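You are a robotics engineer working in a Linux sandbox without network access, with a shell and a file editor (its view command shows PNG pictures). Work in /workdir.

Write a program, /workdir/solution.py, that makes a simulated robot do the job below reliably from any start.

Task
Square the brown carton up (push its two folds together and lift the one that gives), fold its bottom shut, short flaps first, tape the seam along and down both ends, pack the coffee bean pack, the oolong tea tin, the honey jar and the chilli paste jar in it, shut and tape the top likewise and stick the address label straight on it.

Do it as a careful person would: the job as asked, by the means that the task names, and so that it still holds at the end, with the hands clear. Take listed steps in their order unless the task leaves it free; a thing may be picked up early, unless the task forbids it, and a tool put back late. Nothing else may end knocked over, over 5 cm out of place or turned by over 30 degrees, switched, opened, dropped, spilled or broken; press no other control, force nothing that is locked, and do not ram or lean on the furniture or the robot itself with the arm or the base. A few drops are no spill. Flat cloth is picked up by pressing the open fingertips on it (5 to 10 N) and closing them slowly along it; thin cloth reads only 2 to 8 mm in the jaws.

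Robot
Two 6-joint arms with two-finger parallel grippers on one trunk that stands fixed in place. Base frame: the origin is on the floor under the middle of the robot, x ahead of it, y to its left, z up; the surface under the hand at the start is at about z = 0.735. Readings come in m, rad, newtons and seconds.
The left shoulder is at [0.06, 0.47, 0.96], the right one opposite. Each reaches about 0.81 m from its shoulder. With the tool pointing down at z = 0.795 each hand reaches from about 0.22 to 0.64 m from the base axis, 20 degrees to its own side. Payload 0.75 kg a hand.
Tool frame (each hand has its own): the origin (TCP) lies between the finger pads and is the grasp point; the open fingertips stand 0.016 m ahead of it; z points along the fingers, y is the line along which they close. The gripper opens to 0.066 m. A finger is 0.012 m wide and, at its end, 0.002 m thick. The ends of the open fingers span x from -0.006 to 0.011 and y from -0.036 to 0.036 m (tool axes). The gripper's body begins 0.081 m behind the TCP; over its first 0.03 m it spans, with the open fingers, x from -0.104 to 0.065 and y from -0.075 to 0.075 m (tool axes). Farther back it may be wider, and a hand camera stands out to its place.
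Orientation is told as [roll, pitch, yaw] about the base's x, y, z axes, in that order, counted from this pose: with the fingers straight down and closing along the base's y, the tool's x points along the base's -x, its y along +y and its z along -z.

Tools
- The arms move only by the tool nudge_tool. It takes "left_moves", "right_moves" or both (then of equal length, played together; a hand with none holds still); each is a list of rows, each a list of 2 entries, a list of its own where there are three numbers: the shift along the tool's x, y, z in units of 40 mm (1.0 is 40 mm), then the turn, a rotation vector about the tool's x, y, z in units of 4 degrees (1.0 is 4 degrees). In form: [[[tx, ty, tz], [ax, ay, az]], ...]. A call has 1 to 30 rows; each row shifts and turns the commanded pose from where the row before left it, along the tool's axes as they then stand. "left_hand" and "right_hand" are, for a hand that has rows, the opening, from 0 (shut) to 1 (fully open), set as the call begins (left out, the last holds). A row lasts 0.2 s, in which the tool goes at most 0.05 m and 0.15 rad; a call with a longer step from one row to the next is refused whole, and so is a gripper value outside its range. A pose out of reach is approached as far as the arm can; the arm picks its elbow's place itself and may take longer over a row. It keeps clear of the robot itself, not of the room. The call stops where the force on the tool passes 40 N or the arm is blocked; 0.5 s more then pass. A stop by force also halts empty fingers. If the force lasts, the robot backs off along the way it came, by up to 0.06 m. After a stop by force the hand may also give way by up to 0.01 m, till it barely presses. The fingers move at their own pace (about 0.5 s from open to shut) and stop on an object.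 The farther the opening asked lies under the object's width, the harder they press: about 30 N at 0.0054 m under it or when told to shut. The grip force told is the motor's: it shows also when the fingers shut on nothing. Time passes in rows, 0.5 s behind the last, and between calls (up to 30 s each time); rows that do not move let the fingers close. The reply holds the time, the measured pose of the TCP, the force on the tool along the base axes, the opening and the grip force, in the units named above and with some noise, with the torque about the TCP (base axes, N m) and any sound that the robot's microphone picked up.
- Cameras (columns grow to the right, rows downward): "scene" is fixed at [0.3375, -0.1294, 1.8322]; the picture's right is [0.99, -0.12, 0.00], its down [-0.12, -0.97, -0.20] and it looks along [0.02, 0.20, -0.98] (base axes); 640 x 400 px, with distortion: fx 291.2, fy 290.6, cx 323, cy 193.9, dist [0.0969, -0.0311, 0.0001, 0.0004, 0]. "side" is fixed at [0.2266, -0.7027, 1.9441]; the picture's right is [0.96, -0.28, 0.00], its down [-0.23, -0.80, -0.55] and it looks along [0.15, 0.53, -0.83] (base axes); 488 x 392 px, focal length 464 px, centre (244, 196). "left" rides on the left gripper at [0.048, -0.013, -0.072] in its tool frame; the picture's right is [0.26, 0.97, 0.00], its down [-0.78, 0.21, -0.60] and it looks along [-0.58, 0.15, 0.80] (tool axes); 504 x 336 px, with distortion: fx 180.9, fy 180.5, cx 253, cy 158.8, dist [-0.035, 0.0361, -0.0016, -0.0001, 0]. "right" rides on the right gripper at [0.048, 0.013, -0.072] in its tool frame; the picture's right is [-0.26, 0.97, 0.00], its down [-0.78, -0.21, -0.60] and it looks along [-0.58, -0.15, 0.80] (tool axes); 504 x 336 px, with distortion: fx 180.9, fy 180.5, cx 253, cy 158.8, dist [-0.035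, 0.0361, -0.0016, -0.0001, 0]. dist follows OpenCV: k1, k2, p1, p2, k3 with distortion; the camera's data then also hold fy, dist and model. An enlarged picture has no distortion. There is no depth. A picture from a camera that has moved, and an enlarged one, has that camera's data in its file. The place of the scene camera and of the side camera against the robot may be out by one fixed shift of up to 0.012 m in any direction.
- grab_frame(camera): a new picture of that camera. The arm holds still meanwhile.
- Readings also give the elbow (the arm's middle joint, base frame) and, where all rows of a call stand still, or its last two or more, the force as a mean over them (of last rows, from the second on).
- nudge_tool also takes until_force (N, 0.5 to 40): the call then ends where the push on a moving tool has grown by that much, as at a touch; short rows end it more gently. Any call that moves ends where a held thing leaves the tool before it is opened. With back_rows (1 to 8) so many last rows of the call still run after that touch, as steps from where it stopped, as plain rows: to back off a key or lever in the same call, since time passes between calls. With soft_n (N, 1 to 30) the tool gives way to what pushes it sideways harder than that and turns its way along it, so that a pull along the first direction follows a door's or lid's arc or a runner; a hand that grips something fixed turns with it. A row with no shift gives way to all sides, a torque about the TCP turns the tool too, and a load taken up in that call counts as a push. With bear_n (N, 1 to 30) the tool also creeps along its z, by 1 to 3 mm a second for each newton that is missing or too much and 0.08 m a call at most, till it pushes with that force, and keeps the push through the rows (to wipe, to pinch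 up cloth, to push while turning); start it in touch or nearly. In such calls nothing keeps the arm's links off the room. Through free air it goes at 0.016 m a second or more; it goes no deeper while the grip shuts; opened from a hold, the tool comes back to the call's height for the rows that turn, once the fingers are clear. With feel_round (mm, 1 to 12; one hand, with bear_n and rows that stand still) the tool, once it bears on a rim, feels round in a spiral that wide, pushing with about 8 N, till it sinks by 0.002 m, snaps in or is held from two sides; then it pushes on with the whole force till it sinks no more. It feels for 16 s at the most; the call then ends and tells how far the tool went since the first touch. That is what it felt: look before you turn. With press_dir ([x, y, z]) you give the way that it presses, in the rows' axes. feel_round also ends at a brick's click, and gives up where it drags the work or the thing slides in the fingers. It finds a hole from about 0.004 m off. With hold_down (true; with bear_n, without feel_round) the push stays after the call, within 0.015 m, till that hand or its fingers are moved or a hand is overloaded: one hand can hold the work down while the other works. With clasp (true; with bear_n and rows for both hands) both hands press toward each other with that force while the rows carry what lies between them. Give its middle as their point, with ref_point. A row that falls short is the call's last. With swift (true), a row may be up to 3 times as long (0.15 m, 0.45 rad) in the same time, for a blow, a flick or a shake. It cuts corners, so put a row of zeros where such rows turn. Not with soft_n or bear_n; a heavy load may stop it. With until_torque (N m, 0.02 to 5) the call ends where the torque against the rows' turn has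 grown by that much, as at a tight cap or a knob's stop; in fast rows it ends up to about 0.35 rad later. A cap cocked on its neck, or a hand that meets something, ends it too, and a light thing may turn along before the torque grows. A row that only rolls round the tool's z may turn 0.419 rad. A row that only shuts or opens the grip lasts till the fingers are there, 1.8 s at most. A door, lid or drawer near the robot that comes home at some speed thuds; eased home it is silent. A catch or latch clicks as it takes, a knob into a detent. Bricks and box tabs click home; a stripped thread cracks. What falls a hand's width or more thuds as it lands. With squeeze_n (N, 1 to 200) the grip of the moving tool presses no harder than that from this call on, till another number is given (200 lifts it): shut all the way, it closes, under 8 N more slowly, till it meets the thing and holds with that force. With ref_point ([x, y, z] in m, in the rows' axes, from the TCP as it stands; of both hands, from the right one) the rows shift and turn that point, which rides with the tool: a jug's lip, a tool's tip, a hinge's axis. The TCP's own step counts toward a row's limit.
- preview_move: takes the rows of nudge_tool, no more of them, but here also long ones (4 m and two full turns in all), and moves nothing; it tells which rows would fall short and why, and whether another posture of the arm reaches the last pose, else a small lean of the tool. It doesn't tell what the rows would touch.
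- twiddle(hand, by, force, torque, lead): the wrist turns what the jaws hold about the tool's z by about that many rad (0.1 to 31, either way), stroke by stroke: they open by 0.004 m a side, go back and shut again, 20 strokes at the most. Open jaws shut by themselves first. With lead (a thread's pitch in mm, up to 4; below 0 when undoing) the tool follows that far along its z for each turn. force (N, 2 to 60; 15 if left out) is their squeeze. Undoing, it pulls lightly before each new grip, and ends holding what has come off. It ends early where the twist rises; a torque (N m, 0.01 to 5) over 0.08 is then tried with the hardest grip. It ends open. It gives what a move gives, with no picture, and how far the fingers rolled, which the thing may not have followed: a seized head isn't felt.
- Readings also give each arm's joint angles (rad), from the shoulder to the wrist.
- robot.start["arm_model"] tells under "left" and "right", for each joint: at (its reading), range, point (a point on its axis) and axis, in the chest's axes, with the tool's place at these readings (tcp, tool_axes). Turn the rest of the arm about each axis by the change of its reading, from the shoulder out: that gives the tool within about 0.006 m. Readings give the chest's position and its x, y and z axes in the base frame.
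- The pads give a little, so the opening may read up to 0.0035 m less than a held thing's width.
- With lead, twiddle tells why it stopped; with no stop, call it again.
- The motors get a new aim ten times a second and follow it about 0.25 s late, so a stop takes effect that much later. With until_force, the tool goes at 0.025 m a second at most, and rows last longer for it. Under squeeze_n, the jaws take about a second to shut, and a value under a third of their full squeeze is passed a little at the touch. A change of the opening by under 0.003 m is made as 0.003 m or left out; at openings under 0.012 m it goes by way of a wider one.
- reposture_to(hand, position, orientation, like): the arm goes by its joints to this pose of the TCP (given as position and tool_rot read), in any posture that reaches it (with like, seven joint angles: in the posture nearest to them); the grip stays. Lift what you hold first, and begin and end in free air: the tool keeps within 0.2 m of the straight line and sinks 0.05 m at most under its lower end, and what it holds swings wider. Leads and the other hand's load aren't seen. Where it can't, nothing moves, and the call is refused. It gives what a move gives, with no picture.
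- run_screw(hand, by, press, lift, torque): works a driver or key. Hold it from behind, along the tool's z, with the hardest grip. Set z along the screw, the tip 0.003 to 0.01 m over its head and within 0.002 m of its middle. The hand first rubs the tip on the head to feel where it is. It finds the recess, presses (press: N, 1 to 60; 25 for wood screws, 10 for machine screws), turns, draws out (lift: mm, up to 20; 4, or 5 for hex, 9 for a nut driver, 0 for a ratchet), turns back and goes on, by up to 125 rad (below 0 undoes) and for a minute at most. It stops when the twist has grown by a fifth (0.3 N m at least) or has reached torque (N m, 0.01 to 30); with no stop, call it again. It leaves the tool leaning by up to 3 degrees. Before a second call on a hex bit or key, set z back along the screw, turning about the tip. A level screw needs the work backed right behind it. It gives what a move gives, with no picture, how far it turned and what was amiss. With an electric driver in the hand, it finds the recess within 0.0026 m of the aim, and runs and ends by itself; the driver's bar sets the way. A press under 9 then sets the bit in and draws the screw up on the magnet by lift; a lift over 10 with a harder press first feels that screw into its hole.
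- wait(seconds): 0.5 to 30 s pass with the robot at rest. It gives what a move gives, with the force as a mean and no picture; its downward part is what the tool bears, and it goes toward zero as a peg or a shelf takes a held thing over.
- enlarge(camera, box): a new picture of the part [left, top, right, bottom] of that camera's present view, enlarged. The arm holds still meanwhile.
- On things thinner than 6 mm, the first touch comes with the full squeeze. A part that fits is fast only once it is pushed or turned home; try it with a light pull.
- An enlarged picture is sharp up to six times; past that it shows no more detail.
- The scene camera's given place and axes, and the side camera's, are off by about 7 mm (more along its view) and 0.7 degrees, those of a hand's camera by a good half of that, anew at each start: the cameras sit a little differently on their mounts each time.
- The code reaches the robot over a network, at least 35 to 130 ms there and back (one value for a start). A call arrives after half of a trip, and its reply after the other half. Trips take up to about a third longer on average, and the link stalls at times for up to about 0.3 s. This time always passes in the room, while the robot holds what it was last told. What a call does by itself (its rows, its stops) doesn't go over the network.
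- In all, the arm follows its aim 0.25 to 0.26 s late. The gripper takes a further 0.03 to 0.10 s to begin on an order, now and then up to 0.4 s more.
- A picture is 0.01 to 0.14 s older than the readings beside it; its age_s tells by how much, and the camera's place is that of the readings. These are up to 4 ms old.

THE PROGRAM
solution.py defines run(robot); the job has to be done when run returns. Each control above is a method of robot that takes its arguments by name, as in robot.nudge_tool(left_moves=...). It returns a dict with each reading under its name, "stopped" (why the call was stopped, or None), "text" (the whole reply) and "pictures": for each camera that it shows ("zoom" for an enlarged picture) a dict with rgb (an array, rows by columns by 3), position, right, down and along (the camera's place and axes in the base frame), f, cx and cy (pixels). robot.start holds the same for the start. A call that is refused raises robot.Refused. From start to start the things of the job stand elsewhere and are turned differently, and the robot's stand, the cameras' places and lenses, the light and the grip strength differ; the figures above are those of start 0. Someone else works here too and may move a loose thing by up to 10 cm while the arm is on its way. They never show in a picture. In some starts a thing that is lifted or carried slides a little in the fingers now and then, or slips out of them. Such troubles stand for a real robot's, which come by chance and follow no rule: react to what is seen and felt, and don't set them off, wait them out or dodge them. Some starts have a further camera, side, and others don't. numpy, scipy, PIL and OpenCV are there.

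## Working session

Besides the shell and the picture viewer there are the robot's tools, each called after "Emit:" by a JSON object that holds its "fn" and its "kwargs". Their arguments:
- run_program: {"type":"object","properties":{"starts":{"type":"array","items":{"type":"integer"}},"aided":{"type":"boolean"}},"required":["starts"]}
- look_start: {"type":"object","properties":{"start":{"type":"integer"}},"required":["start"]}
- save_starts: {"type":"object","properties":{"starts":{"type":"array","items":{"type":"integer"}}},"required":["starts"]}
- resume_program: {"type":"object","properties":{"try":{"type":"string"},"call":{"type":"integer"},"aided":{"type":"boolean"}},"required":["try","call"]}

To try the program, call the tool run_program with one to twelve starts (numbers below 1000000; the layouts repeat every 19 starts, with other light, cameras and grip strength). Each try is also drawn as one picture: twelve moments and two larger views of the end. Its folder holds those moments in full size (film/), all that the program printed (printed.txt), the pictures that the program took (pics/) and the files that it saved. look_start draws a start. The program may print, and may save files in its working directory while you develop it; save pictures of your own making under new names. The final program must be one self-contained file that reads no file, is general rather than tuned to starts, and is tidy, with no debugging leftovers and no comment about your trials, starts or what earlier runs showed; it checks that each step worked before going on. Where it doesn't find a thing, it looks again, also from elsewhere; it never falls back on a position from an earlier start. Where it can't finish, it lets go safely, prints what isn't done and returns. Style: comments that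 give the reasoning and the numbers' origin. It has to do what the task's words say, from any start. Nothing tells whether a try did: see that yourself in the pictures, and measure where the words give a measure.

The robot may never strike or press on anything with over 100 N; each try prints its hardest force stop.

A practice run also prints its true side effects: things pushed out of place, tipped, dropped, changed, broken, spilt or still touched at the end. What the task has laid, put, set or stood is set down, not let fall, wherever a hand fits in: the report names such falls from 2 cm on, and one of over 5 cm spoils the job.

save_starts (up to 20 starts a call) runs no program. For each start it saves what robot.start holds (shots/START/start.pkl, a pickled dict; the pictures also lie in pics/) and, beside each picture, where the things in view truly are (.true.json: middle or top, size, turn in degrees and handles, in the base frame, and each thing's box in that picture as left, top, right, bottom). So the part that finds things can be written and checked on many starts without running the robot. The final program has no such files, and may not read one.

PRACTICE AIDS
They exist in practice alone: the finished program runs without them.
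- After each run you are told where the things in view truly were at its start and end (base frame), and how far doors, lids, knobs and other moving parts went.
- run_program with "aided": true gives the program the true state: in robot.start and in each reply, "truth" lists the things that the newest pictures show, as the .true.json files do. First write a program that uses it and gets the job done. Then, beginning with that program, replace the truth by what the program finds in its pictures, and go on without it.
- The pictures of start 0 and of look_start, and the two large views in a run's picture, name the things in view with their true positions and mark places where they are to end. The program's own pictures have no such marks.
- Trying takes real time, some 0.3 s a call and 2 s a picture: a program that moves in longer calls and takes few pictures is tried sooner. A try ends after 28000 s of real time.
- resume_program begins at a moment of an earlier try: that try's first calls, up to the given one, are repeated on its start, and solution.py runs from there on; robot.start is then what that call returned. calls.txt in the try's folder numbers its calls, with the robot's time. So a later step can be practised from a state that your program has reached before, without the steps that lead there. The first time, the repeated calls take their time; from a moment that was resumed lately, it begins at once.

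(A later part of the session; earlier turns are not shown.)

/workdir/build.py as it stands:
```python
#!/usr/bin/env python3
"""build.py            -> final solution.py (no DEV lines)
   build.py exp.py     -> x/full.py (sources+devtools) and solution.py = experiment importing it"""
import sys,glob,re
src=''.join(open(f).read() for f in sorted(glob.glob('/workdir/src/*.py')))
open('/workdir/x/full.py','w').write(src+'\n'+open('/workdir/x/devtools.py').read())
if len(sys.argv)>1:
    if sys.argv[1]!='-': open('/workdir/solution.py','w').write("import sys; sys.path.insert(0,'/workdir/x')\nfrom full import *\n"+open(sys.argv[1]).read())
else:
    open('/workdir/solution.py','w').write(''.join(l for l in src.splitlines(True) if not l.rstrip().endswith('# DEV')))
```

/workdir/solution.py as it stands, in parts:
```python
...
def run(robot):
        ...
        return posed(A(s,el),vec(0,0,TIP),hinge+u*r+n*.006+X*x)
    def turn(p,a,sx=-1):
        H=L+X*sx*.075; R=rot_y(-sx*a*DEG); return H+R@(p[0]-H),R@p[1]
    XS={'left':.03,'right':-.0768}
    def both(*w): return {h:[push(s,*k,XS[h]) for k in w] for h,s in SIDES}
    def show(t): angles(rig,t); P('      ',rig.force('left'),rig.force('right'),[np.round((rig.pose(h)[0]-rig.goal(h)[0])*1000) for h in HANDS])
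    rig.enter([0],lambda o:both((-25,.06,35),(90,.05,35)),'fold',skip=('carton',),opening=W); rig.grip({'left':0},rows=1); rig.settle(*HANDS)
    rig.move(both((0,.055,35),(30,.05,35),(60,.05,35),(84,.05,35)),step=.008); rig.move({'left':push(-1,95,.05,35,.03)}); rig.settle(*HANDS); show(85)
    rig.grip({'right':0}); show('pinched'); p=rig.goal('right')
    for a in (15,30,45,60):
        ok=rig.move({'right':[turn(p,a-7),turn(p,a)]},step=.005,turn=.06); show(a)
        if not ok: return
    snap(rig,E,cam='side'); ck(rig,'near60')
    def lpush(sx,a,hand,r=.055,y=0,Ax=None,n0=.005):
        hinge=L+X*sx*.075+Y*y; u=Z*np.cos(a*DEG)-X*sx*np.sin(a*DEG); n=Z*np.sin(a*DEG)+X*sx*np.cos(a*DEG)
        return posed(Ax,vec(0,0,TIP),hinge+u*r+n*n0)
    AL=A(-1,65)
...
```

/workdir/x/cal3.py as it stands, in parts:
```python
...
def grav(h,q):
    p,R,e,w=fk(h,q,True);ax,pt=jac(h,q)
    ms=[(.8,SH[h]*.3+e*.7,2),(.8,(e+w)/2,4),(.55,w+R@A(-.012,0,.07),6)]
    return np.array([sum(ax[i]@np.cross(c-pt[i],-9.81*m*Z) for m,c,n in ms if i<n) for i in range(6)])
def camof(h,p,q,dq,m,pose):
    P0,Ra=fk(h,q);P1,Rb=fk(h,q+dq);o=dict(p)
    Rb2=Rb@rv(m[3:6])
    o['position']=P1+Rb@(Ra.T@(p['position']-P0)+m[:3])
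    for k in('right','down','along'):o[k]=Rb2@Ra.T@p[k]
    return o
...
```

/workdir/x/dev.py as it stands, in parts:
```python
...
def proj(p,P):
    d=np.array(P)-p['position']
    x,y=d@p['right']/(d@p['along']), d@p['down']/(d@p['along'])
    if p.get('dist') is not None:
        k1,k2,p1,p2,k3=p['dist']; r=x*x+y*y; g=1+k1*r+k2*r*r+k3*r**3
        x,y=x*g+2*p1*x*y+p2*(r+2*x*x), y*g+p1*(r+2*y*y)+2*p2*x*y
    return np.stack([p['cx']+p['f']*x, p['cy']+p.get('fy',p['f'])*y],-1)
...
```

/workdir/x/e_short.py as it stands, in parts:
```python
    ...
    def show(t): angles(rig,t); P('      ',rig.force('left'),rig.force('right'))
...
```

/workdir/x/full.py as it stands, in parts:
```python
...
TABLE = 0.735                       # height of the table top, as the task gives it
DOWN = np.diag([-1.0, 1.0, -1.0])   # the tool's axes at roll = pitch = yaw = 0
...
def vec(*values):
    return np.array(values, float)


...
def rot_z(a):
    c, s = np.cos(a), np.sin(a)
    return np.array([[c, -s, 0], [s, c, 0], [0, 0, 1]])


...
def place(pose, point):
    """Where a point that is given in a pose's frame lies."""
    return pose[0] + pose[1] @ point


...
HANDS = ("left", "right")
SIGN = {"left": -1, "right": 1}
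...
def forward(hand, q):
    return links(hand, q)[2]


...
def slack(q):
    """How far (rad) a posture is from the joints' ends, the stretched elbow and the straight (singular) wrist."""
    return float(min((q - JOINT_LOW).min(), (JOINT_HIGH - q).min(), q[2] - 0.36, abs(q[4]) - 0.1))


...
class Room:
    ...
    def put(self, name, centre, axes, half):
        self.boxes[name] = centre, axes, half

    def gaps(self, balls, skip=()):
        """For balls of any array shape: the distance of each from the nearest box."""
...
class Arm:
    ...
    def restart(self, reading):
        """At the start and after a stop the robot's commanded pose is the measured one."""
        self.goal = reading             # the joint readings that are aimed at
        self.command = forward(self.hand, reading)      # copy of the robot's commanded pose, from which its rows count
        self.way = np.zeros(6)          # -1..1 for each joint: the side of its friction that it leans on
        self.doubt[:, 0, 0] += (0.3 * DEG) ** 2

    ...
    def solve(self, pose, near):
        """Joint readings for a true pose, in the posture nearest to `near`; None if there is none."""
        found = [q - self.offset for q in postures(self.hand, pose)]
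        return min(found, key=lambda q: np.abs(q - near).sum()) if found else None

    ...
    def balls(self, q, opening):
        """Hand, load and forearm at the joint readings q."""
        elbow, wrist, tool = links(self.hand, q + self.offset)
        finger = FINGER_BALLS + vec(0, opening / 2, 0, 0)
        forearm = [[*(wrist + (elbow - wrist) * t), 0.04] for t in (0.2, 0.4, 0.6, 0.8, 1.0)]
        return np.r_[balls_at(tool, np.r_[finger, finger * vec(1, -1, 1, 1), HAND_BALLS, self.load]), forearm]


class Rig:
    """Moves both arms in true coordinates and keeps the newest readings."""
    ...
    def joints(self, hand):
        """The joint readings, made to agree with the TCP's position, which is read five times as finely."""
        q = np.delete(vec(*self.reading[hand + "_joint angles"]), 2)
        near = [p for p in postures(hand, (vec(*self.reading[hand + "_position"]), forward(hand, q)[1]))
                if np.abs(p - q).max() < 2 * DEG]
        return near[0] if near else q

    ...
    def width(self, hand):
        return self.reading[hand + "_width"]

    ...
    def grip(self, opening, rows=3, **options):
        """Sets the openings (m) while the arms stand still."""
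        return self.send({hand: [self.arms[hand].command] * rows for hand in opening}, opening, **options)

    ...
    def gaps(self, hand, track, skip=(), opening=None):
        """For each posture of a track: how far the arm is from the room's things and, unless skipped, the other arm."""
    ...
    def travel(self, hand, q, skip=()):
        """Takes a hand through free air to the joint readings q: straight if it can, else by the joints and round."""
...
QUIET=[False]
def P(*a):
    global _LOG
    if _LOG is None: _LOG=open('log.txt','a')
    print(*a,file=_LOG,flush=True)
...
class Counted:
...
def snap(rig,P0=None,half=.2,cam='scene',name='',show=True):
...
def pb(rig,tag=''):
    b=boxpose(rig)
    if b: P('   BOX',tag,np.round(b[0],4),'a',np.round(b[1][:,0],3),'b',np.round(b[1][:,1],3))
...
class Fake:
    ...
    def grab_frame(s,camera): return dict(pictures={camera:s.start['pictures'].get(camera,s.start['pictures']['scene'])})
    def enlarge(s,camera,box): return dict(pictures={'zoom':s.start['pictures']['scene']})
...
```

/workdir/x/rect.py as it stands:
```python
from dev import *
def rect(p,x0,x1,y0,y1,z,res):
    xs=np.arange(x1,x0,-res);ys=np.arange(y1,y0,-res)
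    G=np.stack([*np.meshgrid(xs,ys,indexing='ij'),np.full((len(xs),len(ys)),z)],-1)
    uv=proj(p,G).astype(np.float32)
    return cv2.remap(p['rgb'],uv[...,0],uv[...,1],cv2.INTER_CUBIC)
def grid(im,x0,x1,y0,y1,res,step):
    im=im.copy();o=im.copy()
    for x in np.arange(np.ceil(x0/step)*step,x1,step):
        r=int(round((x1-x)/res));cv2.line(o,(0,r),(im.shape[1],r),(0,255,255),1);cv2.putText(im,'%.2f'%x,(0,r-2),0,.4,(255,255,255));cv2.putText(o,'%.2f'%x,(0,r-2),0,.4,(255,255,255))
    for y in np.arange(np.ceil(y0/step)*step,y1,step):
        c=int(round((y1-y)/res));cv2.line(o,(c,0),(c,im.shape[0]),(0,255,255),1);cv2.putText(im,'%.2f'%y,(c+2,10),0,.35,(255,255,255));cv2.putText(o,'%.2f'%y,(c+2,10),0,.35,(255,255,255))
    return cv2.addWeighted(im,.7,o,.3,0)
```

View /workdir/v/m.png

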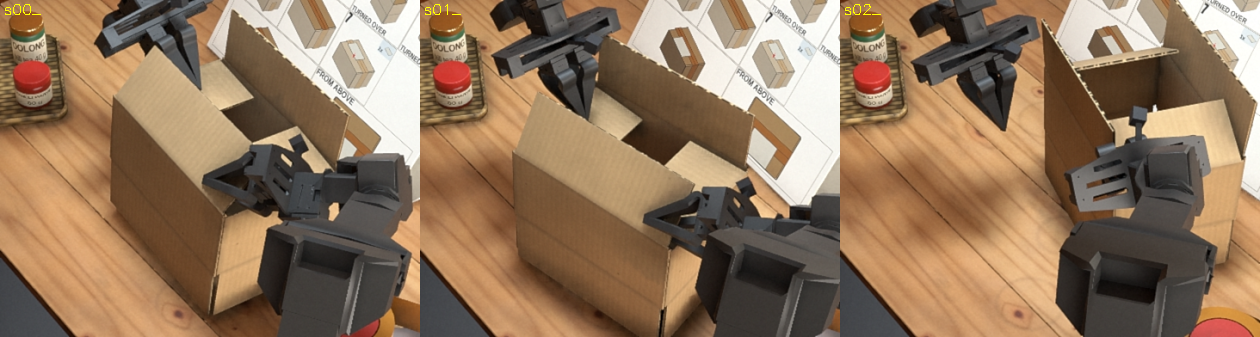

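```bash
cd /workdir
cat x/cal1.py; echo ------; cat x/cal2.py; echo ------; cat x/cal3.py; echo -----; cat x/cal4.py; echo ----; cat runs/006_start7/solution.py; grep -n "def proj" -A14 x/dev.py; grep -n "def ray" -A14 x/dev.py
```

```text
from rect import *
import sys
from scipy.optimize import least_squares
RES=.001;BOX=(.15,.95,-.75,.75);TZ=.735
def gridpts(box,res,z):
    xs=np.arange(box[1],box[0],-res);ys=np.arange(box[3],box[2],-res)
    return np.stack([*np.meshgrid(xs,ys,indexing='ij'),np.full((len(xs),len(ys)),z)],-1)
G=gridpts(BOX,RES,TZ)
def warp(p,blur=0):
    uv=proj(p,G).astype(np.float32);H,W=p['rgb'].shape[:2]
    d=G-p['position'];al=d@p['along']
    ok=(uv[...,0]>1)&(uv[...,0]<W-2)&(uv[...,1]>1)&(uv[...,1]<H-2)&(al>.5*np.linalg.norm(d,axis=-1))
    im=cv2.remap(p['rgb'],uv[...,0],uv[...,1],cv2.INTER_LINEAR)
    return im,ok,d
def band(im):
    g=np.log(im[...,:2].mean(-1).astype(np.float32)+10)
    return cv2.GaussianBlur(g,(0,0),1.2)-cv2.GaussianBlur(g,(0,0),6)
def moved(p,x):
    q=dict(p);q['position']=p['position']+x[:3];M=rv(x[3:])
    for k in('right','down','along'):q[k]=M@p[k]
    return q
def locate(p,ob,ook,dbg=None):
    x=np.zeros(6)
    for S,Wd in ((45,24),(8,20)):
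        q=moved(p,x);im,ok,d=warp(q);ok&=(np.linalg.norm(d,axis=-1)<.42)&(im[...,0]>70)&(im[...,0]>1.15*im[...,2])
        hb=band(im);ok=cv2.erode((ok&ook).astype(np.uint8),np.ones((2*Wd+1,2*Wd+1),np.uint8))
        P=[];U=[]
        for r in range(S+Wd,G.shape[0]-S-Wd-1,14):
            for c in range(S+Wd,G.shape[1]-S-Wd-1,14):
                if not ok[r,c]: continue
                m=cv2.matchTemplate(ob[r-S-Wd:r+S+Wd+1,c-S-Wd:c+S+Wd+1],hb[r-Wd:r+Wd+1,c-Wd:c+Wd+1],cv2.TM_CCOEFF_NORMED)
                _,v,_,(j,i)=cv2.minMaxLoc(m)
                if v<.55 or min(i,j)<1 or max(i,j)>2*S-1: continue
                di=.5*(m[i-1,j]-m[i+1,j])/(m[i-1,j]-2*v+m[i+1,j]);dj=.5*(m[i,j-1]-m[i,j+1])/(m[i,j-1]-2*v+m[i,j+1])
                P.append(G[r,c]-RES*A(i+di-S,j+dj-S,0));U.append(proj(q,G[r,c]))
        if len(P)<12: return None
        P=np.array(P);U=np.array(U)
        for sc in (.008,.003,.001) if S>10 else (.002,.0007):
            f=lambda x:np.r_[(onz(moved(p,x),U,TZ)-P)[:,:2].ravel(),x[:3]*.02,x[3:]*.004]
            x=least_squares(f,x,loss='cauchy',f_scale=sc).x
    e=np.linalg.norm(f(x)[:-6].reshape(-1,2),axis=1)
    return x,P[e<.002],U[e<.002],len(e),np.median(e)
if __name__=='__main__':
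  for s in (7,0,16):
    d=pickle.load(open(f'../runs/006_start{s}/cal.pkl','rb'))
    o=np.zeros(G.shape,np.uint8);ook=np.zeros(G.shape[:2],bool)
    for p in d['scene']:
        im,ok,_=warp(p);o[ok]=im[ok];ook|=ok
    cv2.imwrite(f'../v/o{s}.png',o[:,:,::-1]);ob=band(o);out=[]
    for h,q,(pp,R),q0,p,txt,cmd in d['hand']:
        r=locate(p,ob,ook)
        out.append(r)
        if s==7: print(h,np.round(q,2),None if r is None else (np.round(r[0][:3]*1000,1),np.round(r[0][3:]/D,1),len(r[1]),r[3],round(r[4]*1000,2)))
    pickle.dump(out,open(f'loc{s}.pkl','wb'))
------
from rect import *
import sys,warnings;warnings.simplefilter('ignore')
from scipy.optimize import least_squares
from cal1 import *
def woodmask(o,ook):
    f=cv2.GaussianBlur(o.astype(np.float32),(0,0),3)+1
    a=np.log(f[...,0]/f[...,1]);b=np.log(f[...,1]/f[...,2]);l=np.log(f[...,0])
    c=(slice(280,650),slice(250,1250))
    return a,b,l
for s in (7,0,16):
    d=pickle.load(open(f'../runs/006_start{s}/cal.pkl','rb'))
    o=np.zeros(G.shape,np.uint8);ook=np.zeros(G.shape[:2],bool)
    for p in d['scene']:
        im,ok,_=warp(p);o[ok]=im[ok];ook|=ok
    T={t['name']:t for t in d['truth']}
    def cut(c,sx,sy,yaw):
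        L=(G-A(*c))@Rz(yaw*D); ook[(abs(L[...,0])<sx/2)&(abs(L[...,1])<sy/2)]=False
    fx,fy=T['address label']['centre'][0]+.026,T['address label']['centre'][1]
    c=T['brown carton'];cut(A(*c['centre'])+Rz(c['yaw']*D)@A(.075,0,0),.41,.29,c['yaw'])
    cut(np.mean([T[k]['centre'] for k in T if 'jar' in k or 'tin' in k or 'pack' in k],0),.25,.25,T['honey jar']['yaw'])
    cut(A(fx+.01,fy,0),.2,.2,0);cut(A(fx+.05,fy+.16,0),.26,.16,0);cut(A(fx-.09,fy+.14,0),.15,.06,0)
    ook&=(G[...,0]>fx-.17)&(G[...,1]>fy-.15)&(G[...,1]<fy+1.0)&~((G[...,0]>fx+.21)&(G[...,1]>fy+.24))
    v=o.copy();v[~ook]//=3;cv2.imwrite(f'../v/o{s}.png',v[:,:,::-1]);ob=band(o);out=[]
    sift=cv2.SIFT_create(contrastThreshold=.02)
    g8=lambda b:np.clip(b*900+128,0,255).astype(np.uint8)
    k0,d0=sift.detectAndCompute(g8(ob),ook.astype(np.uint8))
    P0=np.array([A(BOX[1]-k.pt[1]*RES,BOX[3]-k.pt[0]*RES,TZ) for k in k0])
    for h,q,(pp,R),q0,p,txt,cmd in d['hand']:
        im,ok,dd=warp(p);ok&=(np.linalg.norm(dd,axis=-1)<.55)&(im[...,0]>60)
        k1,d1=sift.detectAndCompute(g8(band(im)),cv2.erode(ok.astype(np.uint8),np.ones((15,15),np.uint8)))
        P1=np.array([A(BOX[1]-k.pt[1]*RES,BOX[3]-k.pt[0]*RES,TZ) for k in k1])
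        M=np.sqrt(np.maximum(0,(d1**2).sum(1)[:,None]+(d0**2).sum(1)-2*d1@d0.T));M[np.linalg.norm(P1[:,None]-P0,axis=-1)>.1]=1e4
        j=M.argmin(1);S=np.sort(M,1);g=S[:,0]<.8*S[:,1]
        r=None
        if g.sum()>=8:
            Hm,inl=cv2.findHomography(P1[g,:2]*1e3,P0[j[g],:2]*1e3,cv2.RANSAC,2.)
            inl=inl.ravel()>0;P=P0[j[g]][inl];U=proj(p,P1[g][inl])
            if inl.sum()>=10:
                f=lambda x:np.r_[(onz(moved(p,x),U,TZ)-P)[:,:2].ravel(),x[:3]*.01,x[3:]*.002]
                x=least_squares(f,np.zeros(6),loss='cauchy',f_scale=.001).x
                e=np.linalg.norm(f(x)[:-6].reshape(-1,2),axis=1);r=(x,P,U,g.sum(),np.median(e))
        out.append(r)
        print(None if r is None else (len(r[1]),round(float(r[4])*1000,1)),end=' ')
    print()
    pickle.dump(out,open(f'loc{s}.pkl','wb'))
------
from rect import *
from cal1 import moved,TZ
from scipy.optimize import least_squares
def jac(h,q):
    p,R,e,w=fk(h,q,True);s=SG[h];B=Rz(s*q[0]);Rf=B@Ry(q[1]+q[2]-np.pi/2)
    ax=[s*Z,B[:,1],B[:,1],s*Rf[:,0],(Rf@Rx(s*q[3]))[:,1],s*R[:,2]]
    return ax,[SH[h],SH[h],e,w,w,w]
def grav(h,q):
    p,R,e,w=fk(h,q,True);ax,pt=jac(h,q)
    ms=[(.8,SH[h]*.3+e*.7,2),(.8,(e+w)/2,4),(.55,w+R@A(-.012,0,.07),6)]
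    return np.array([sum(ax[i]@np.cross(c-pt[i],-9.81*m*Z) for m,c,n in ms if i<n) for i in range(6)])
def camof(h,p,q,dq,m,pose):
    P0,Ra=fk(h,q);P1,Rb=fk(h,q+dq);o=dict(p)
    Rb2=Rb@rv(m[3:6])
    o['position']=P1+Rb@(Ra.T@(p['position']-P0)+m[:3])
    for k in('right','down','along'):o[k]=Rb2@Ra.T@p[k]
    return o
if __name__=='__main__':
 for s in (7,16,0):
    d=pickle.load(open(f'../runs/006_start{s}/cal.pkl','rb'));L=pickle.load(open(f'loc{s}.pkl','rb'))
    obs=[]
    for (h,q,pose,q0,p,txt,cmd),r in zip(d['hand'],L):
        if r is None or not .0004<r[4]<.0012 or len(r[1])<18: continue
        p={k:v for k,v in p.items() if k!='rgb'}
        k=np.linspace(0,len(r[1])-1,18).astype(int)
        obs.append((h,q,p,r[1][k],r[2][k],np.sign(q-q0),grav(h,q),pose,q-min(ik(h,*cmd),key=lambda a:abs(a-q).sum())))
    C=d['scene'][0]['position']
    for name,use in (('off',[1,0,0,0]),('+grav',[1,1,0,0]),('+dir',[1,1,1,0]),('+err',[1,1,0,1]),('all',[1,1,1,1])):
        def f(x):
            out=[]
            for h,q,p,P,U,sg,g,pose,er in obs:
                a=x[6:36] if h=='left' else x[36:66]
                dq=a[:6]+use[1]*a[12:18]*g+use[2]*a[18:24]*sg+use[3]*a[24:30]*er*50
                r=(P-C)@rv(x[3:6]).T;c=C+x[:3];Pw=c+r*((TZ-c[2])/r[:,2:3])
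                out.append((proj(camof(h,p,q,dq,a[6:12],pose),Pw)-U).ravel())
            pr=np.r_[[.01]*3,[.012]*3,np.tile(np.r_[[.06]*6,[.004]*3,[.007]*3,[.05]*18],2)]
            return np.r_[np.concatenate(out),x/pr*.5]
        r=least_squares(f,np.zeros(66),loss='soft_l1',x_scale=.01);x=r.x
        print(s,name,len(obs),'med px',np.median(abs(r.fun[:-66])).round(2),'cost',round(r.cost))
        if name in('all',):
            print(' scene',x[:3]*1000,x[3:6]/D)
            for a in (x[6:36],x[36:66]): print('  off',np.round(a[:6]/D,1),'mount',np.round(a[6:9]*1e3,1),np.round(a[9:12]/D,1),'g',np.round(a[12:18]/D,2),'dir',np.round(a[18:24]/D,2),'err',np.round(a[24:30]*50,2))
 print(np.array([o[6] for o in obs]).round(2)[::4]);print(np.array([o[8]/D for o in obs]).round(2)[::4])
-----
from cal3 import *
for s in (7,16,0):
    d=pickle.load(open(f'../runs/006_start{s}/cal.pkl','rb'));L=pickle.load(open(f'loc{s}.pkl','rb'))
    obs=[];E={'left':[],'right':[]}
    for (h,q,pose,q0,p,txt,cmd),r in zip(d['hand'],L):
        qc=min(ik(h,*cmd),key=lambda a:abs(a-q).sum());E[h].append((q-qc,q-q0,grav(h,q)))
        if r is None or not .0004<r[4]<.0012 or len(r[1])<18: continue
        p={k:v for k,v in p.items() if k!='rgb'}
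        obs.append((h,q,p,r[1],r[2]))
    for h in SG:
        if h=='right' and s!=7: continue
        e,dq,g=map(np.array,zip(*E[h]))
        for j in range(6):
            k=abs(dq[:,j])>.1;M=np.c_[np.sign(dq[k,j]),g[k,j],np.ones(k.sum())][:,[0,1] if j in(1,2) else [0,2]]
            c=np.linalg.lstsq(M,e[k,j]/D,rcond=None)[0];print(s,h,j,c.round(3),'res',np.std(e[k,j]/D-M@c).round(2))
    if s==7:
        e,dq,g=map(np.array,zip(*E['left']));print(np.c_[e[:,1:3]/D,dq[:,1:3],g[:,1:3]].round(2))
    C=d['scene'][0]['position']
    def f(x):
        out=[]
        for h,q,p,P,U in obs:
            a=x[6:18] if h=='left' else x[18:30]
            r=(P-C)@rv(x[3:6]).T;c=C+x[:3];Pw=c+r*((TZ-c[2])/r[:,2:3])
            out.append((proj(camof(h,p,q,a[:6],a[6:12],0),Pw)-U).ravel()*(18/len(P))**.5)
        return np.r_[np.concatenate(out),x/np.r_[[.01]*3,[.012]*3,np.tile(np.r_[[.06]*6,[.004]*3,[.007]*3],2)]*.5]
    x=least_squares(f,np.zeros(30),loss='soft_l1',x_scale=.01).x
    pickle.dump(x,open(f'off{s}.pkl','wb'));print(x[6:12]/D,x[18:24]/D)
----
import sys; sys.path.insert(0,'/workdir/x')
from dev import *
def run(robot):
    b=Bot(robot); rng=np.random.default_rng(1)
    park={'left':(A(.22,.66,1.15),Rz(.8)@R0),'right':(A(.22,-.66,1.15),Rz(-.8)@R0)}
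    b.path(**{h:(A(*b.cmd[h][0][:2],1.15),R0) for h in SG},v=.04)
    b.path(**park,v=.04)
    out={'scene':[],'hand':[],'truth':robot.start.get('truth')}
    for x in (.38,.66):
        for y in (-.35,0,.35): out['scene'].append(b.zoom('scene',A(x,y,.735),.19))
    for h in SG:
        s=SG[h]; n=0
        b.go(h,A(.35,-s*.3,1.05),R0,v=.04)
        while n<24:
            p=A(rng.uniform(.3,.5),-s*rng.uniform(-.05,.4),rng.uniform(.89,1.02))
            R=Rz(s*rng.uniform(-1,1.9))@rv(A(*rng.uniform(-.5,.5,2),0))@R0
            R=rv(A(s*rng.uniform(0,.6),0,0))@R
            ok=True;q=b.q(h)
            for t in np.linspace(0,1,12):
                qs=ik(h,*interp(*b.cmd[h],p,R,t))
                if not qs: ok=False;break
                q2=min(qs,key=lambda a:np.abs(a-q).sum())
                if margin(q2)<.1 or np.abs(q2-q).max()>.5 or abs(q2[4])<.25: ok=False;break
                q=q2
            if not ok or (R@A(-.58,0,.8))[2]>-.6: continue
            q0=b.q(h); b.go(h,p,R,v=.04,w=.145); n+=1
            out['hand'].append((h,b.q(h),b.pose(h),q0,b.pic(h),b.last['text'],b.cmd[h]))
        b.go(h,A(.35,-s*.35,1.1),R0,v=.04); b.go(h,*park[h],v=.04)
    pickle.dump(out,open('cal.pkl','wb'))
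20:def proj(p,P):
21-    d=np.array(P)-p['position']
22-    x,y=d@p['right']/(d@p['along']), d@p['down']/(d@p['along'])
23-    if p.get('dist') is not None:
24-        k1,k2,p1,p2,k3=p['dist']; r=x*x+y*y; g=1+k1*r+k2*r*r+k3*r**3
25-        x,y=x*g+2*p1*x*y+p2*(r+2*x*x), y*g+p1*(r+2*y*y)+2*p2*x*y
26-    return np.stack([p['cx']+p['f']*x, p['cy']+p.get('fy',p['f'])*y],-1)
27-def ray(p,uv):
28-    K=np.array([[p['f'],0,p['cx']],[0,p.get('fy',p['f']),p['cy']],[0,0,1]])
29-    xy=cv2.undistortPoints(np.array(uv,float).reshape(-1,1,2),K,np.array(p['dist'],float) if p.get('dist') is not None else None).reshape(-1,2)
30-    d=xy[:,:1]*p['right']+xy[:,1:]*p['down']+p['along']
31-    return d.reshape(np.shape(uv)[:-1]+(3,))
32-def onz(p,uv,z):
33-    d=ray(p,uv); return p['position']+d*((z-p['position'][2])/d[...,2:3])
34-def loadpic(f):
27:def ray(p,uv):
28-    K=np.array([[p['f'],0,p['cx']],[0,p.get('fy',p['f']),p['cy']],[0,0,1]])
29-    xy=cv2.undistortPoints(np.array(uv,float).reshape(-1,1,2),K,np.array(p['dist'],float) if p.get('dist') is not None else None).reshape(-1,2)
30-    d=xy[:,:1]*p['right']+xy[:,1:]*p['down']+p['along']
31-    return d.reshape(np.shape(uv)[:-1]+(3,))
32-def onz(p,uv,z):
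33-    d=ray(p,uv); return p['position']+d*((z-p['position'][2])/d[...,2:3])
34-def loadpic(f):
35-    p={k:(np.array(v) if isinstance(v,list) else v) for k,v in json.load(open(f[:-4]+'.json')).items()}
36-    p['rgb']=cv2.imread(f)[:,:,::-1].copy(); return p
37-SG={'left':-1,'right':1}
38-SH={'left':A(.06,.47,.96),'right':A(.06,-.47,.96)}
39-L1,L2,L3,OFF=np.hypot(.3,.06),.3,.2,np.arctan2(.06,.3)
40-F=np.array([[0,0,1.],[0,1,0],[-1,0,0]])
41-LO=A(-3.054,-1.815,.035,-3.054,-1.8326,-3.054);HI=A(3.054,1.2217,3.1067,3.054,2.199,3.054)
```

```bash
cd /workdir && cp e1.py x/e_long1.py && cat > e1.py <<'EOF'
import full
def run(robot):
    rig=Rig(Counted(robot)); QUIET[0]=True; rng=np.random.default_rng(2)
    rig.room.put('all',vec(.6,0,.78),np.eye(3),vec(.6,1,.08)); rig.room.put('card',vec(.8,0,.87),np.eye(3),vec(.16,.6,.17))
    park={h:(vec(.22,-SIGN[h]*.66,1.15),rot_z(-SIGN[h]*.8)@DOWN) for h in HANDS}
    def goto(h): rig.travel(h,rig.arms[h].solve(park[h],vec(0,0,1.5,0,1.5,0)))
    for h in HANDS: goto(h)
    out={'scene':[],'hand':[],'truth':robot.start.get('truth')}
    p=robot.start['pictures']['scene']; H,W=p['rgb'].shape[:2]
    for x in (.38,.66):
        for y in (-.35,0,.35):
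            d=vec(x,y,TABLE)-p['position']; u,v=p['cx']+p['f']*(d@p['right'])/(d@p['along']),p['cy']+p['f']*(d@p['down'])/(d@p['along']); r=.19*p['f']/(d@p['along']); rw=r*W/H
            out['scene'].append(robot.enlarge(camera='scene',box=[int(max(0,u-rw)),int(max(0,v-r)),int(min(W,u+rw)),int(min(H,v+r))])['pictures']['zoom'])
    for h in HANDS:
        qs=[]
        while len(qs)<56:
            q=rng.uniform([-.2,-.6,.5,-2.8,-1.7,-2.9],[1.3,.9,2.4,2.8,2.0,2.9]); T=forward(h,q)
            c=place(T,vec(.048,0,-.072)); d=T[1]@vec(-.58,0,.8)
            if slack(q)<.15 or d[2]>-.55 or T[1][2,2]>-.15 or not .95<c[2]<1.08: continue
            g=c+d*(TABLE-c[2])/d[2]
            if not(.36<g[0]<.7 and -.45<g[1]<.5): continue
            if rig.room.gaps(rig.arms[h].balls(q,.066)).min()<.035: continue
            qs.append(q)
        while qs:
            k=int(np.argmin([np.abs(q-rig.arms[h].goal).sum() for q in qs])); q=qs.pop(k); q0=rig.joints(h)
            try: rig.travel(h,q)
            except (Trouble,robot.Refused) as e: P('skip',e); rig.arms[h].restart(rig.joints(h)); continue
            out['hand'].append((h,rig.joints(h),forward(h,rig.joints(h)),q0,rig.robot.grab_frame(camera=h)['pictures'][h],rig.reading['text'],rig.arms[h].command))
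        try: goto(h)
        except (Trouble,robot.Refused) as e: P('park',e)
    pickle.dump(out,open('cal.pkl','wb')); P(len(out['hand']))
EOF
./build.py e1.py && ./dry 7 ; tail -3 /tmp/dry/log.txt
```

```text
dry ok, rows 771
112
```

Emit:
{"fn": "run_program", "kwargs": {"starts": [7,16], "aided": true}}

```text
start 7: the program ran to its end; ended at 268 s after 236 calls; force stops 0; side effects: none; picture: runs/042_start7/film.png
truly, at the start (base frame, m): brown carton middle [0.361, 0.13, 0.737], turned -91.0 degrees; coffee bean pack middle [0.369, 0.528, 0.779], turned -28.0 degrees; brown carton inside top [0.316, 0.131, 0.813], turned -91.0 degrees; oolong tea tin middle [0.449, 0.486, 0.776], turned -28.0 degrees; honey jar middle [0.327, 0.449, 0.771], turned -28.0 degrees; chilli paste jar middle [0.406, 0.406, 0.765], turned -28.0 degrees; address label middle [0.394, -0.356, 0.81], turned -90.0 degrees; label feeder middle [0.42, -0.356, 0.772], turned -90.0 degrees; red tape gun middle [0.419, -0.195, 0.764], turned 4.0 degrees; flat produce tray middle [0.388, 0.467, 0.742], turned -28.0 degrees; brown carton left bottom flap middle [0.276, 0.166, 0.743], turned to 0.0 degrees (shut 90.0, open 0.0); brown carton left wall middle [0.361, 0.165, 0.743], turned to 2.0 degrees (shut 90.0, open 0.0); brown carton front bottom flap middle [0.272, 0.131, 0.737], turned to 0.0 degrees (shut 90.0, open 0.0)
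truly, at the end (base frame, m): coffee bean pack middle [0.369, 0.528, 0.779], turned -28.0 degrees; brown carton inside top [0.316, 0.131, 0.813], turned -91.0 degrees; oolong tea tin middle [0.449, 0.486, 0.776], turned -28.0 degrees; honey jar middle [0.327, 0.449, 0.771], turned -28.0 degrees; chilli paste jar middle [0.406, 0.406, 0.765], turned -28.0 degrees; address label middle [0.394, -0.356, 0.81], turned -90.0 degrees
truly, parts that move: brown carton left bottom flap turns from 90 (shut) to 0 (open) degrees: 0 at the start, 0 to 0 on the way, 0 at the end; brown carton left wall turns from 90 (shut) to 0 (open) degrees: 2 at the start, 2 to 2 on the way, 2 at the end; brown carton front bottom flap turns from 90 (shut) to 0 (open) degrees: 0 at the start, 0 to 0 on the way, 0 at the end; brown carton left top flap turns from 90 (shut) to 0 (open) degrees: 0 at the start, 0 to 0 on the way, 0 at the end; brown carton front top flap turns from 90 (shut) to 0 (open) degrees: 0 at the start, 0 to 0 on the way, 0 at the end; brown carton back wall turns from 90 (shut) to 0 (open) degrees: 178 at the start, 178 to 178 on the way, 178 at the end; brown carton back bottom flap turns from 90 (shut) to 0 (open) degrees: 0 at the start, 0 to 0 on the way, 0 at the end; brown carton right wall turns from 90 (shut) to 0 (open) degrees: 2 at the start, 2 to 2 on the way, 2 at the end

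start 16: the program ran to its end; ended at 288 s after 236 calls; force stops 0; side effects: none; picture: runs/042_start16/film.png
truly, at the start (base frame, m): brown carton middle [0.42, 0.117, 0.737], turned -93.0 degrees; coffee bean pack middle [0.439, 0.409, 0.779], turned 16.0 degrees; brown carton inside top [0.375, 0.12, 0.813], turned -93.0 degrees; oolong tea tin middle [0.526, 0.434, 0.776], turned 16.0 degrees; honey jar middle [0.464, 0.322, 0.771], turned 16.0 degrees; chilli paste jar middle [0.551, 0.347, 0.765], turned 16.0 degrees; address label middle [0.444, -0.356, 0.81], turned -90.0 degrees; brown carton back bottom flap middle [0.323, -0.027, 0.746], turned to 0.0 degrees (shut 90.0, open 0.0); brown carton left bottom flap middle [0.337, 0.157, 0.743], turned to 0.0 degrees (shut 90.0, open 0.0); brown carton back wall middle [0.412, -0.032, 0.746], turned to 178.0 degrees (shut 90.0, open 0.0); brown carton left wall middle [0.422, 0.153, 0.743], turned to 2.0 degrees (shut 90.0, open 0.0); brown carton front bottom flap middle [0.331, 0.122, 0.737], turned to 0.0 degrees (shut 90.0, open 0.0); flat produce tray middle [0.495, 0.378, 0.742], turned 16.0 degrees; brown carton left top flap middle [0.506, 0.148, 0.743], turned to 0.0 degrees (shut 90.0, open 0.0); brown carton back top flap middle [0.5, -0.037, 0.746], turned to 0.0 degrees (shut 90.0, open 0.0); brown carton front top flap middle [0.508, 0.113, 0.737], turned to 0.0 degrees (shut 90.0, open 0.0)
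truly, at the end (base frame, m): brown carton middle [0.42, 0.117, 0.737], turned -93.0 degrees; coffee bean pack middle [0.439, 0.409, 0.779], turned 16.0 degrees; brown carton inside top [0.375, 0.12, 0.813], turned -93.0 degrees; oolong tea tin middle [0.526, 0.434, 0.776], turned 16.0 degrees; honey jar middle [0.464, 0.322, 0.771], turned 16.0 degrees; chilli paste jar middle [0.551, 0.347, 0.765], turned 16.0 degrees; address label middle [0.444, -0.356, 0.81], turned -90.0 degrees
truly, parts that move: brown carton back bottom flap turns from 90 (shut) to 0 (open) degrees: 0 at the start, 0 to 0 on the way, 0 at the end; brown carton left bottom flap turns from 90 (shut) to 0 (open) degrees: 0 at the start, 0 to 0 on the way, 0 at the end; brown carton back wall turns from 90 (shut) to 0 (open) degrees: 178 at the start, 178 to 178 on the way, 178 at the end; brown carton left wall turns from 90 (shut) to 0 (open) degrees: 2 at the start, 2 to 2 on the way, 2 at the end; brown carton front bottom flap turns from 90 (shut) to 0 (open) degrees: 0 at the start, 0 to 0 on the way, 0 at the end; brown carton left top flap turns from 90 (shut) to 0 (open) degrees: 0 at the start, 0 to 0 on the way, 0 at the end; brown carton back top flap turns from 90 (shut) to 0 (open) degrees: 0 at the start, 0 to 0 on the way, 0 at the end; brown carton front top flap turns from 90 (shut) to 0 (open) degrees: 0 at the start, 0 to 0 on the way, 0 at the end
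```

```bash
cd /workdir/x && sed -e 's/for s in (7,0,16)/for s in (7,16)/; s/006_start/042_start/; s/loc{s}/locw{s}/' cal2.py > cal2w.py && python3 cal2w.py | cut -c1-600 && cat > cal5.py <<'EOF'
from cal3 import *
for s in (7,16):
    d=pickle.load(open(f'../runs/042_start{s}/cal.pkl','rb'));L=pickle.load(open(f'locw{s}.pkl','rb'))
    obs=[]
    for (h,q,pose,q0,p,txt,cmd),r in zip(d['hand'],L):
        if r is None or not .0003<r[4]<.0012 or len(r[1])<18: continue
        p={k:v for k,v in p.items() if k!='rgb'}
        k=np.linspace(0,len(r[1])-1,18).astype(int)
        obs.append((h,q,p,r[1][k],r[2][k],np.sign(q-q0),grav(h,q),pose))
    C=d['scene'][0]['position']; old=pickle.load(open(f'off{s}.pkl','rb')); X={}
    for name,use in (('off',[1,0,0,0,0]),('+grav',[1,1,0,0,0]),('+dir',[1,0,1,0,0]),('+gsign',[1,0,0,1,0]),('+scale',[1,0,0,0,1]),('all',[1,1,1,1,1])):
        def f(x):
            out=[]
            for h,q,p,P,U,sg,g,pose in obs:
                a=x[6:42] if h=='left' else x[42:78]
                dq=a[:6]+use[1]*a[12:18]*g+use[2]*a[18:24]*sg+use[3]*a[24:30]*np.tanh(g/.05)+use[4]*a[30:36]*q
                r=(P-C)@rv(x[3:6]).T;c=C+x[:3];Pw=c+r*((TZ-c[2])/r[:,2:3])
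                out.append((proj(camof(h,p,q,dq,a[6:12],pose),Pw)-U).ravel())
            pr=np.r_[[.01]*3,[.012]*3,np.tile(np.r_[[.06]*6,[.004]*3,[.007]*3,[.05]*24],2)]
            return np.r_[np.concatenate(out),x/pr*.5]
        r=least_squares(f,np.zeros(78),loss='soft_l1',x_scale=.01);x=r.x;X[name]=x
        print(s,name,len(obs),'med px',np.median(abs(r.fun[:-78])).round(2),'cost',round(r.cost))
        if name in('off','all'):
            print(' scene',x[:3]*1000,x[3:6]/D)
            for a in (x[6:42],x[42:78]): print('  off',np.round(a[:6]/D,1),'mount',np.round(a[6:9]*1e3,1),np.round(a[9:12]/D,1),*(('g',np.round(a[12:18]/D,2),'dir',np.round(a[18:24]/D,2),'gs',np.round(a[24:30]/D,2),'sc',np.round(a[30:36]/D,2)) if name=='all' else ()))
    print(' old',old[:3]*1000,old[3:6]/D,np.round(old[6:12]/D,1),np.round(old[12:15]*1e3,1),np.round(old[18:24]/D,1),np.round(old[24:27]*1e3,1))
    pickle.dump(X,open(f'fit{s}.pkl','wb'))
EOF
time python3 cal5.py
```

```text
(26, 0.5) (79, 0.8) (71, 0.7) (20, 0.9) (15, 1.0) None (38, 0.7) (37, 0.6) None (34, 1.0) (29, 0.5) (55, 0.9) (65, 0.9) (53, 0.9) (46, 0.6) (60, 0.5) (29, 0.9) (16, 0.7) (55, 0.6) (34, 0.9) (18, 0.6) (44, 0.6) (60, 0.6) (84, 0.6) (69, 0.8) None (13, 0.3) (35, 0.5) (81, 0.6) (41, 0.8) (13, 0.5) (21, 0.8) (45, 0.6) (102, 0.8) (52, 0.7) (46, 0.9) (49, 0.8) (32, 0.6) (68, 0.8) (34, 0.7) (72, 0.7) (21, 0.8) (18, 0.9) None (54, 0.6) (18, 0.7) (47, 0.7) (43, 0.8) (34, 0.4) (47, 0.8) (88, 0.7) (27, 0.5) (39, 0.7) (73, 0.7) (30, 1.3) (33, 0.7) (120, 0.8) (80, 0.6) (142, 0.9) (52, 0.6) (73, 0.8) (43, 0.
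(76, 0.9) (95, 0.7) (84, 0.7) (50, 0.8) (47, 0.6) (24, 0.9) (33, 0.6) None (17, 0.0) (38, 0.9) (20, 0.5) (117, 0.7) (91, 0.8) (63, 1.0) (51, 1.0) (47, 0.9) (45, 0.8) (50, 0.6) (48, 0.7) (93, 0.7) (28, 0.7) (48, 0.7) (103, 0.8) (64, 0.8) (67, 0.7) None (25, 0.6) (40, 0.6) (53, 0.7) (50, 0.9) (21, 0.7) (32, 0.9) (15, 0.2) (117, 0.8) (26, 0.8) (67, 0.9) (61, 0.7) (47, 0.7) (80, 0.6) (28, 0.7) (56, 0.6) (30, 0.9) (27, 0.6) (14, 0.0) (76, 0.7) (17, 0.9) (49, 0.8) (66, 0.8) (35, 0.6) (58, 0.6) (84, 0.7) (12, 0.9) (33, 0.8) (85, 0.9) (30, 1.0) (60, 0.8) (96, 0.7) (72, 0.9) (124, 0.8) (60, 0.6) (48, 0
7 off 102 med px 0.56 cost 1182
 scene [-12.3443  -7.5096   4.5199] [-0.0473 -0.2974  0.834 ]
  off [-0.2 -0.1  0.1 -1.2 -1.8 -0.5] mount [-2.8  4.2  4. ] [ 0.2  0.  -0.2]
  off [-0.8 -0.  -0.3  3.4 -3.8  1.4] mount [ 2.6 -3.9  4.3] [-0.1 -0.1  0.1]
7 +grav 102 med px 0.54 cost 1158
7 +dir 102 med px 0.46 cost 915
7 +gsign 102 med px 0.55 cost 1172
7 +scale 102 med px 0.52 cost 1076
7 all 102 med px 0.44 cost 836
 scene [-8.043  -5.7589  4.7318] [-0.0726 -0.1362  0.961 ]
  off [-0.4 -0.8  0.  -1.2 -1.7 -0.5] mount [-3.1  3.8  6. ] [ 0.1  0.  -0.1] g [-0.    0.18  0.15  1.06 -0.61  0.93] dir [-0.06 -0.03 -0.06 -0.11 -0.05 -0.05] gs [-0.   -0.56  0.02 -0.11  0.1  -0.07] sc [ 0.01 -0.58  0.07 -0.03 -0.12 -0.06]
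  off [-0.5  0.3 -0.2  3.4 -3.8  1.7] mount [ 2.2 -3.   5.2] [-0.  -0.1 -0.1] g [ 0.   -0.07  0.01 -0.43 -0.01 -3.31] dir [-0.04  0.02 -0.04 -0.14 -0.09 -0.08] gs [-0.    0.23 -0.14  0.05 -0.01  0.2 ] sc [-0.19 -0.01 -0.17 -0.05 -0.07 -0.03]
 old [-12.5796 -10.9383   9.2045] [ 0.1128 -0.235   0.9211] [-0.3  0.1 -0.  -1.3 -1.6 -0.4] [-0.3  4.   3. ] [-0.9 -0.1 -0.3  3.4 -3.7  1.5] [ 3.5 -2.   4.7]
16 off 100 med px 0.35 cost 539
 scene [-4.1807 -6.4694  3.6521] [-0.5631 -0.4638  0.3519]
  off [-1.5 -0.1  0.3  2.7  1.8  1.5] mount [-1.7 -2.9  2. ] [ 0.2  0.3 -0.4]
  off [-0.2  0.   0.   2.6 -0.6  1.7] mount [ 1.1 -0.8 -1.4] [-0.  -0.1  0.3]
16 +grav 100 med px 0.3 cost 442
16 +dir 100 med px 0.34 cost 490
16 +gsign 100 med px 0.35 cost 527
16 +scale 100 med px 0.3 cost 422
16 all 100 med px 0.27 cost 382
 scene [-1.46   -9.0499  2.226 ] [-0.4345 -0.3215  0.3122]
  off [-1.3 -0.3  0.6  2.7  1.8  1.7] mount [-2.  -3.3  1.7] [ 0.1  0.3 -0.2] g [-0.    0.08 -0.08 -0.01 -0.25 -2.22] dir [-0.03 -0.01 -0.02 -0.04 -0.02  0.  ] gs [ 0.   -0.2   0.39 -0.04  0.03  0.25] sc [-0.08 -0.37 -0.2  -0.02 -0.03 -0.  ]
  off [-0.1  0.   0.7  2.6 -0.6  2. ] mount [ 0.7 -0.8  0.2] [-0.  -0.1  0. ] g [ 0.   -0.05 -0.07  0.13 -0.22 -0.4 ] dir [-0.01 -0.   -0.01 -0.03 -0.02  0.01] gs [0.   0.01 0.5  0.04 0.06 0.09] sc [-0.13 -0.11 -0.39 -0.01 -0.17 -0.03]
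 old [-6.2826 -8.4088  5.1342] [-0.4394 -0.5967  0.3094] [-1.6  0.2 -0.1  2.7  2.   1.4] [-0.9 -3.2  1.4] [-0.3 -0.  -0.   2.6 -0.5  1.6] [ 2.1 -1.  -0.5]
real	3m44.032s
user	4m3.588s
sys	0m0.227s
```

```bash
cd /workdir
grep -n "" runs/041_start7/calls.txt | sed -n '88,104p' | cut -c1-150; python3 - <<'EOF'
s=open('/workdir/x/e_long1.py').read()
i=s.index("    rig.grip({'right':0}); show('pinched')")
s=s[:i]+"""    snap(rig,cam='right'); snap(rig,E+Z*.05-Y*.08,.1,cam='side'); snap(rig,E+Z*.05-Y*.08,.1)
    rig.grip({'right':0}); show('pinched'); P(rig.width('right'),rig.pose('right')); snap(rig,cam='right'); snap(rig,E+Z*.05-Y*.08,.1,cam='side'); snap(rig,E+Z*.05-Y*.08,.1); pb(rig)
"""
open('/workdir/e1.py','w').write(s)
EOF
./build.py e1.py && ./dry 7
```

```text
88:88 121.4 s reposture_to
89:89 123.1 s reposture_to
90:90 124.3 s reposture_to
91:91 125.3 s nudge_tool
92:92 128.8 s nudge_tool
93:93 129.6 s nudge_tool
94:94 130.7 s nudge_tool
95:95 131.7 s nudge_tool
96:96 132.6 s nudge_tool
97:97 134.0 s nudge_tool
98:98 135.8 s nudge_tool
99:99 137.5 s nudge_tool
100:100 139.3 s nudge_tool
101:101 141.1 s nudge_tool
102:102 141.1 s enlarge
103:103 144.7 s nudge_tool
104:104 146.2 s nudge_tool
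dry ok, rows 24
```

Emit:
{"fn": "resume_program", "kwargs": {"try": "038_start7", "call": 84, "aided": true}}

```text
start 7: the program ran to its end; ended at 135 s after 21 calls; force stops 0; side effects: pc carton left bottom is still touched; pc carton front bottom is still touched; pc carton right bottom is still touched; picture: runs/043_start7/film.png
truly, at the start (base frame, m): brown carton middle [0.361, 0.13, 0.737], turned -91.0 degrees; coffee bean pack middle [0.369, 0.528, 0.779], turned -28.0 degrees; brown carton inside top [0.316, 0.131, 0.813], turned -91.0 degrees; oolong tea tin middle [0.449, 0.486, 0.776], turned -28.0 degrees; honey jar middle [0.327, 0.449, 0.771], turned -28.0 degrees; chilli paste jar middle [0.406, 0.406, 0.765], turned -28.0 degrees; address label middle [0.394, -0.356, 0.81], turned -90.0 degrees; label feeder middle [0.42, -0.356, 0.772], turned -90.0 degrees; red tape gun middle [0.419, -0.195, 0.764], turned 4.0 degrees; flat produce tray middle [0.388, 0.467, 0.742], turned -28.0 degrees; brown carton left bottom flap middle [0.276, 0.166, 0.743], turned to 0.0 degrees (shut 90.0, open 0.0); brown carton left wall middle [0.361, 0.165, 0.743], turned to 2.0 degrees (shut 90.0, open 0.0); brown carton front bottom flap middle [0.272, 0.131, 0.737], turned to 0.0 degrees (shut 90.0, open 0.0)
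truly, at the end (base frame, m): brown carton middle [0.353, 0.042, 0.861], turned -90.0 degrees; coffee bean pack middle [0.369, 0.528, 0.779], turned -28.0 degrees; brown carton inside top [0.43, 0.042, 0.906], turned -90.0 degrees; oolong tea tin middle [0.449, 0.486, 0.776], turned -28.0 degrees; honey jar middle [0.327, 0.449, 0.771], turned -28.0 degrees; chilli paste jar middle [0.406, 0.406, 0.765], turned -28.0 degrees; address label middle [0.394, -0.356, 0.81], turned -90.0 degrees; brown carton left bottom flap middle [0.428, 0.113, 0.905], turned to 94.4 degrees (shut 90.0, open 0.0); brown carton left wall middle [0.43, 0.151, 0.861], turned to 87.4 degrees (shut 90.0, open 0.0); brown carton right bottom flap middle [0.431, -0.036, 0.918], turned to 75.6 degrees (shut 90.0, open 0.0); brown carton front bottom flap middle [0.353, 0.042, 0.95], turned to 0.0 degrees (shut 90.0, open 0.0); brown carton back bottom flap middle [0.507, 0.036, 0.95], turned to -0.9 degrees (shut 90.0, open 0.0); brown carton back wall middle [0.507, 0.036, 0.861], turned to 92.6 degrees (shut 90.0, open 0.0); brown carton right wall middle [0.43, -0.073, 0.861], turned to 87.4 degrees (shut 90.0, open 0.0); brown carton left top flap middle [0.43, 0.151, 0.776], turned to 0.0 degrees (shut 90.0, open 0.0); brown carton back top flap middle [0.506, 0.036, 0.773], turned to 1.2 degrees (shut 90.0, open 0.0)
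truly, parts that move: brown carton left bottom flap turns from 90 (shut) to 0 (open) degrees: 0 at the start, 0 to 98.1 on the way, 94.4 at the end; brown carton left wall turns from 90 (shut) to 0 (open) degrees: 2 at the start, 2 to 87.4 on the way, 87.4 at the end; brown carton front bottom flap turns from 90 (shut) to 0 (open) degrees: 0 at the start, -1.9 to 0.6 on the way, 0 at the end; brown carton right bottom flap turns from 90 (shut) to 0 (open) degrees: 52.1 at the start, 52.1 to 75.7 on the way, 75.6 at the end; brown carton right wall turns from 90 (shut) to 0 (open) degrees: 87.4 at the start, 87.1 to 87.4 on the way, 87.4 at the end; brown carton back bottom flap turns from 90 (shut) to 0 (open) degrees: 0.4 at the start, -0.9 to 0.4 on the way, -0.9 at the end; brown carton back wall turns from 90 (shut) to 0 (open) degrees: 92.6 at the start, 92.6 to 92.9 on the way, 92.6 at the end; brown carton right top flap turns from 90 (shut) to 0 (open) degrees: 0.2 at the start, 0.2 to 0.2 on the way, 0.2 at the end
```

```bash
cd /workdir && C=170 ./L 3 480
```

```text
/workdir/runs/043_start7
   CHOICE fold 1.0 0
   ANG 85 bbf=-1 btf=2 bw=93 fbf=-2 lbf=95 ltf=0 lw=87 rbf=76 rw=87 [([0.365, 0.043, 0.861], -90.0, 90)]
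       [ 1.  -0.5  0.8] [-2.5 -1.1  4.7] [array([ 0.,  0., -1.]), array([-0.,  1.,  1.])]
   ANG s00_ bbf=-1 btf=2 bw=93 fbf=-2 lbf=95 ltf=0 lw=87 rbf=76 rw=87 [([0.365, 0.043, 0.861], -90.0, 90)]
   ANG s01_ bbf=-1 btf=2 bw=93 fbf=-2 lbf=95 ltf=0 lw=87 rbf=76 rw=87 [([0.365, 0.043, 0.861], -90.0, 90)]
   ANG s02_ bbf=-1 btf=2 bw=93 fbf=-2 lbf=95 ltf=0 lw=87 rbf=76 rw=87 [([0.365, 0.043, 0.861], -90.0, 90)]
   ANG pinched bbf=-1 btf=1 bw=93 fbf=0 lbf=94 ltf=0 lw=87 rbf=76 rw=87 [([0.353, 0.042, 0.861], -90.0, 90)]
       [ 0.8 -0.5  2.3] [-1.8 -2.3  3.8] [array([ 1.,  0., -1.]), array([1., 0., 1.])]
0.0022 (array([ 0.3647, -0.0309,  0.9281]), array([[ 0.0032,  1.    ,  0.0018],
       [ 0.5746, -0.0033,  0.8184],
       [ 0.8184, -0.0016, -0.5746]]))
   ANG s03_ bbf=-1 btf=1 bw=93 fbf=0 lbf=94 ltf=0 lw=87 rbf=76 rw=87 [([0.353, 0.042, 0.861], -90.0, 90)]
   ANG s04_ bbf=-1 btf=1 bw=93 fbf=0 lbf=94 ltf=0 lw=87 rbf=76 rw=87 [([0.353, 0.042, 0.861], -90.0, 90)]
   ANG s05_ bbf=-1 btf=1 bw=93 fbf=0 lbf=94 ltf=0 lw=87 rbf=76 rw=87 [([0.353, 0.042, 0.861], -90.0, 90)]
   BOX  [0.4297 0.0388 0.8613] a [-0.014 -1.     0.002] b [ 0.001 -0.002 -1.   ]
```

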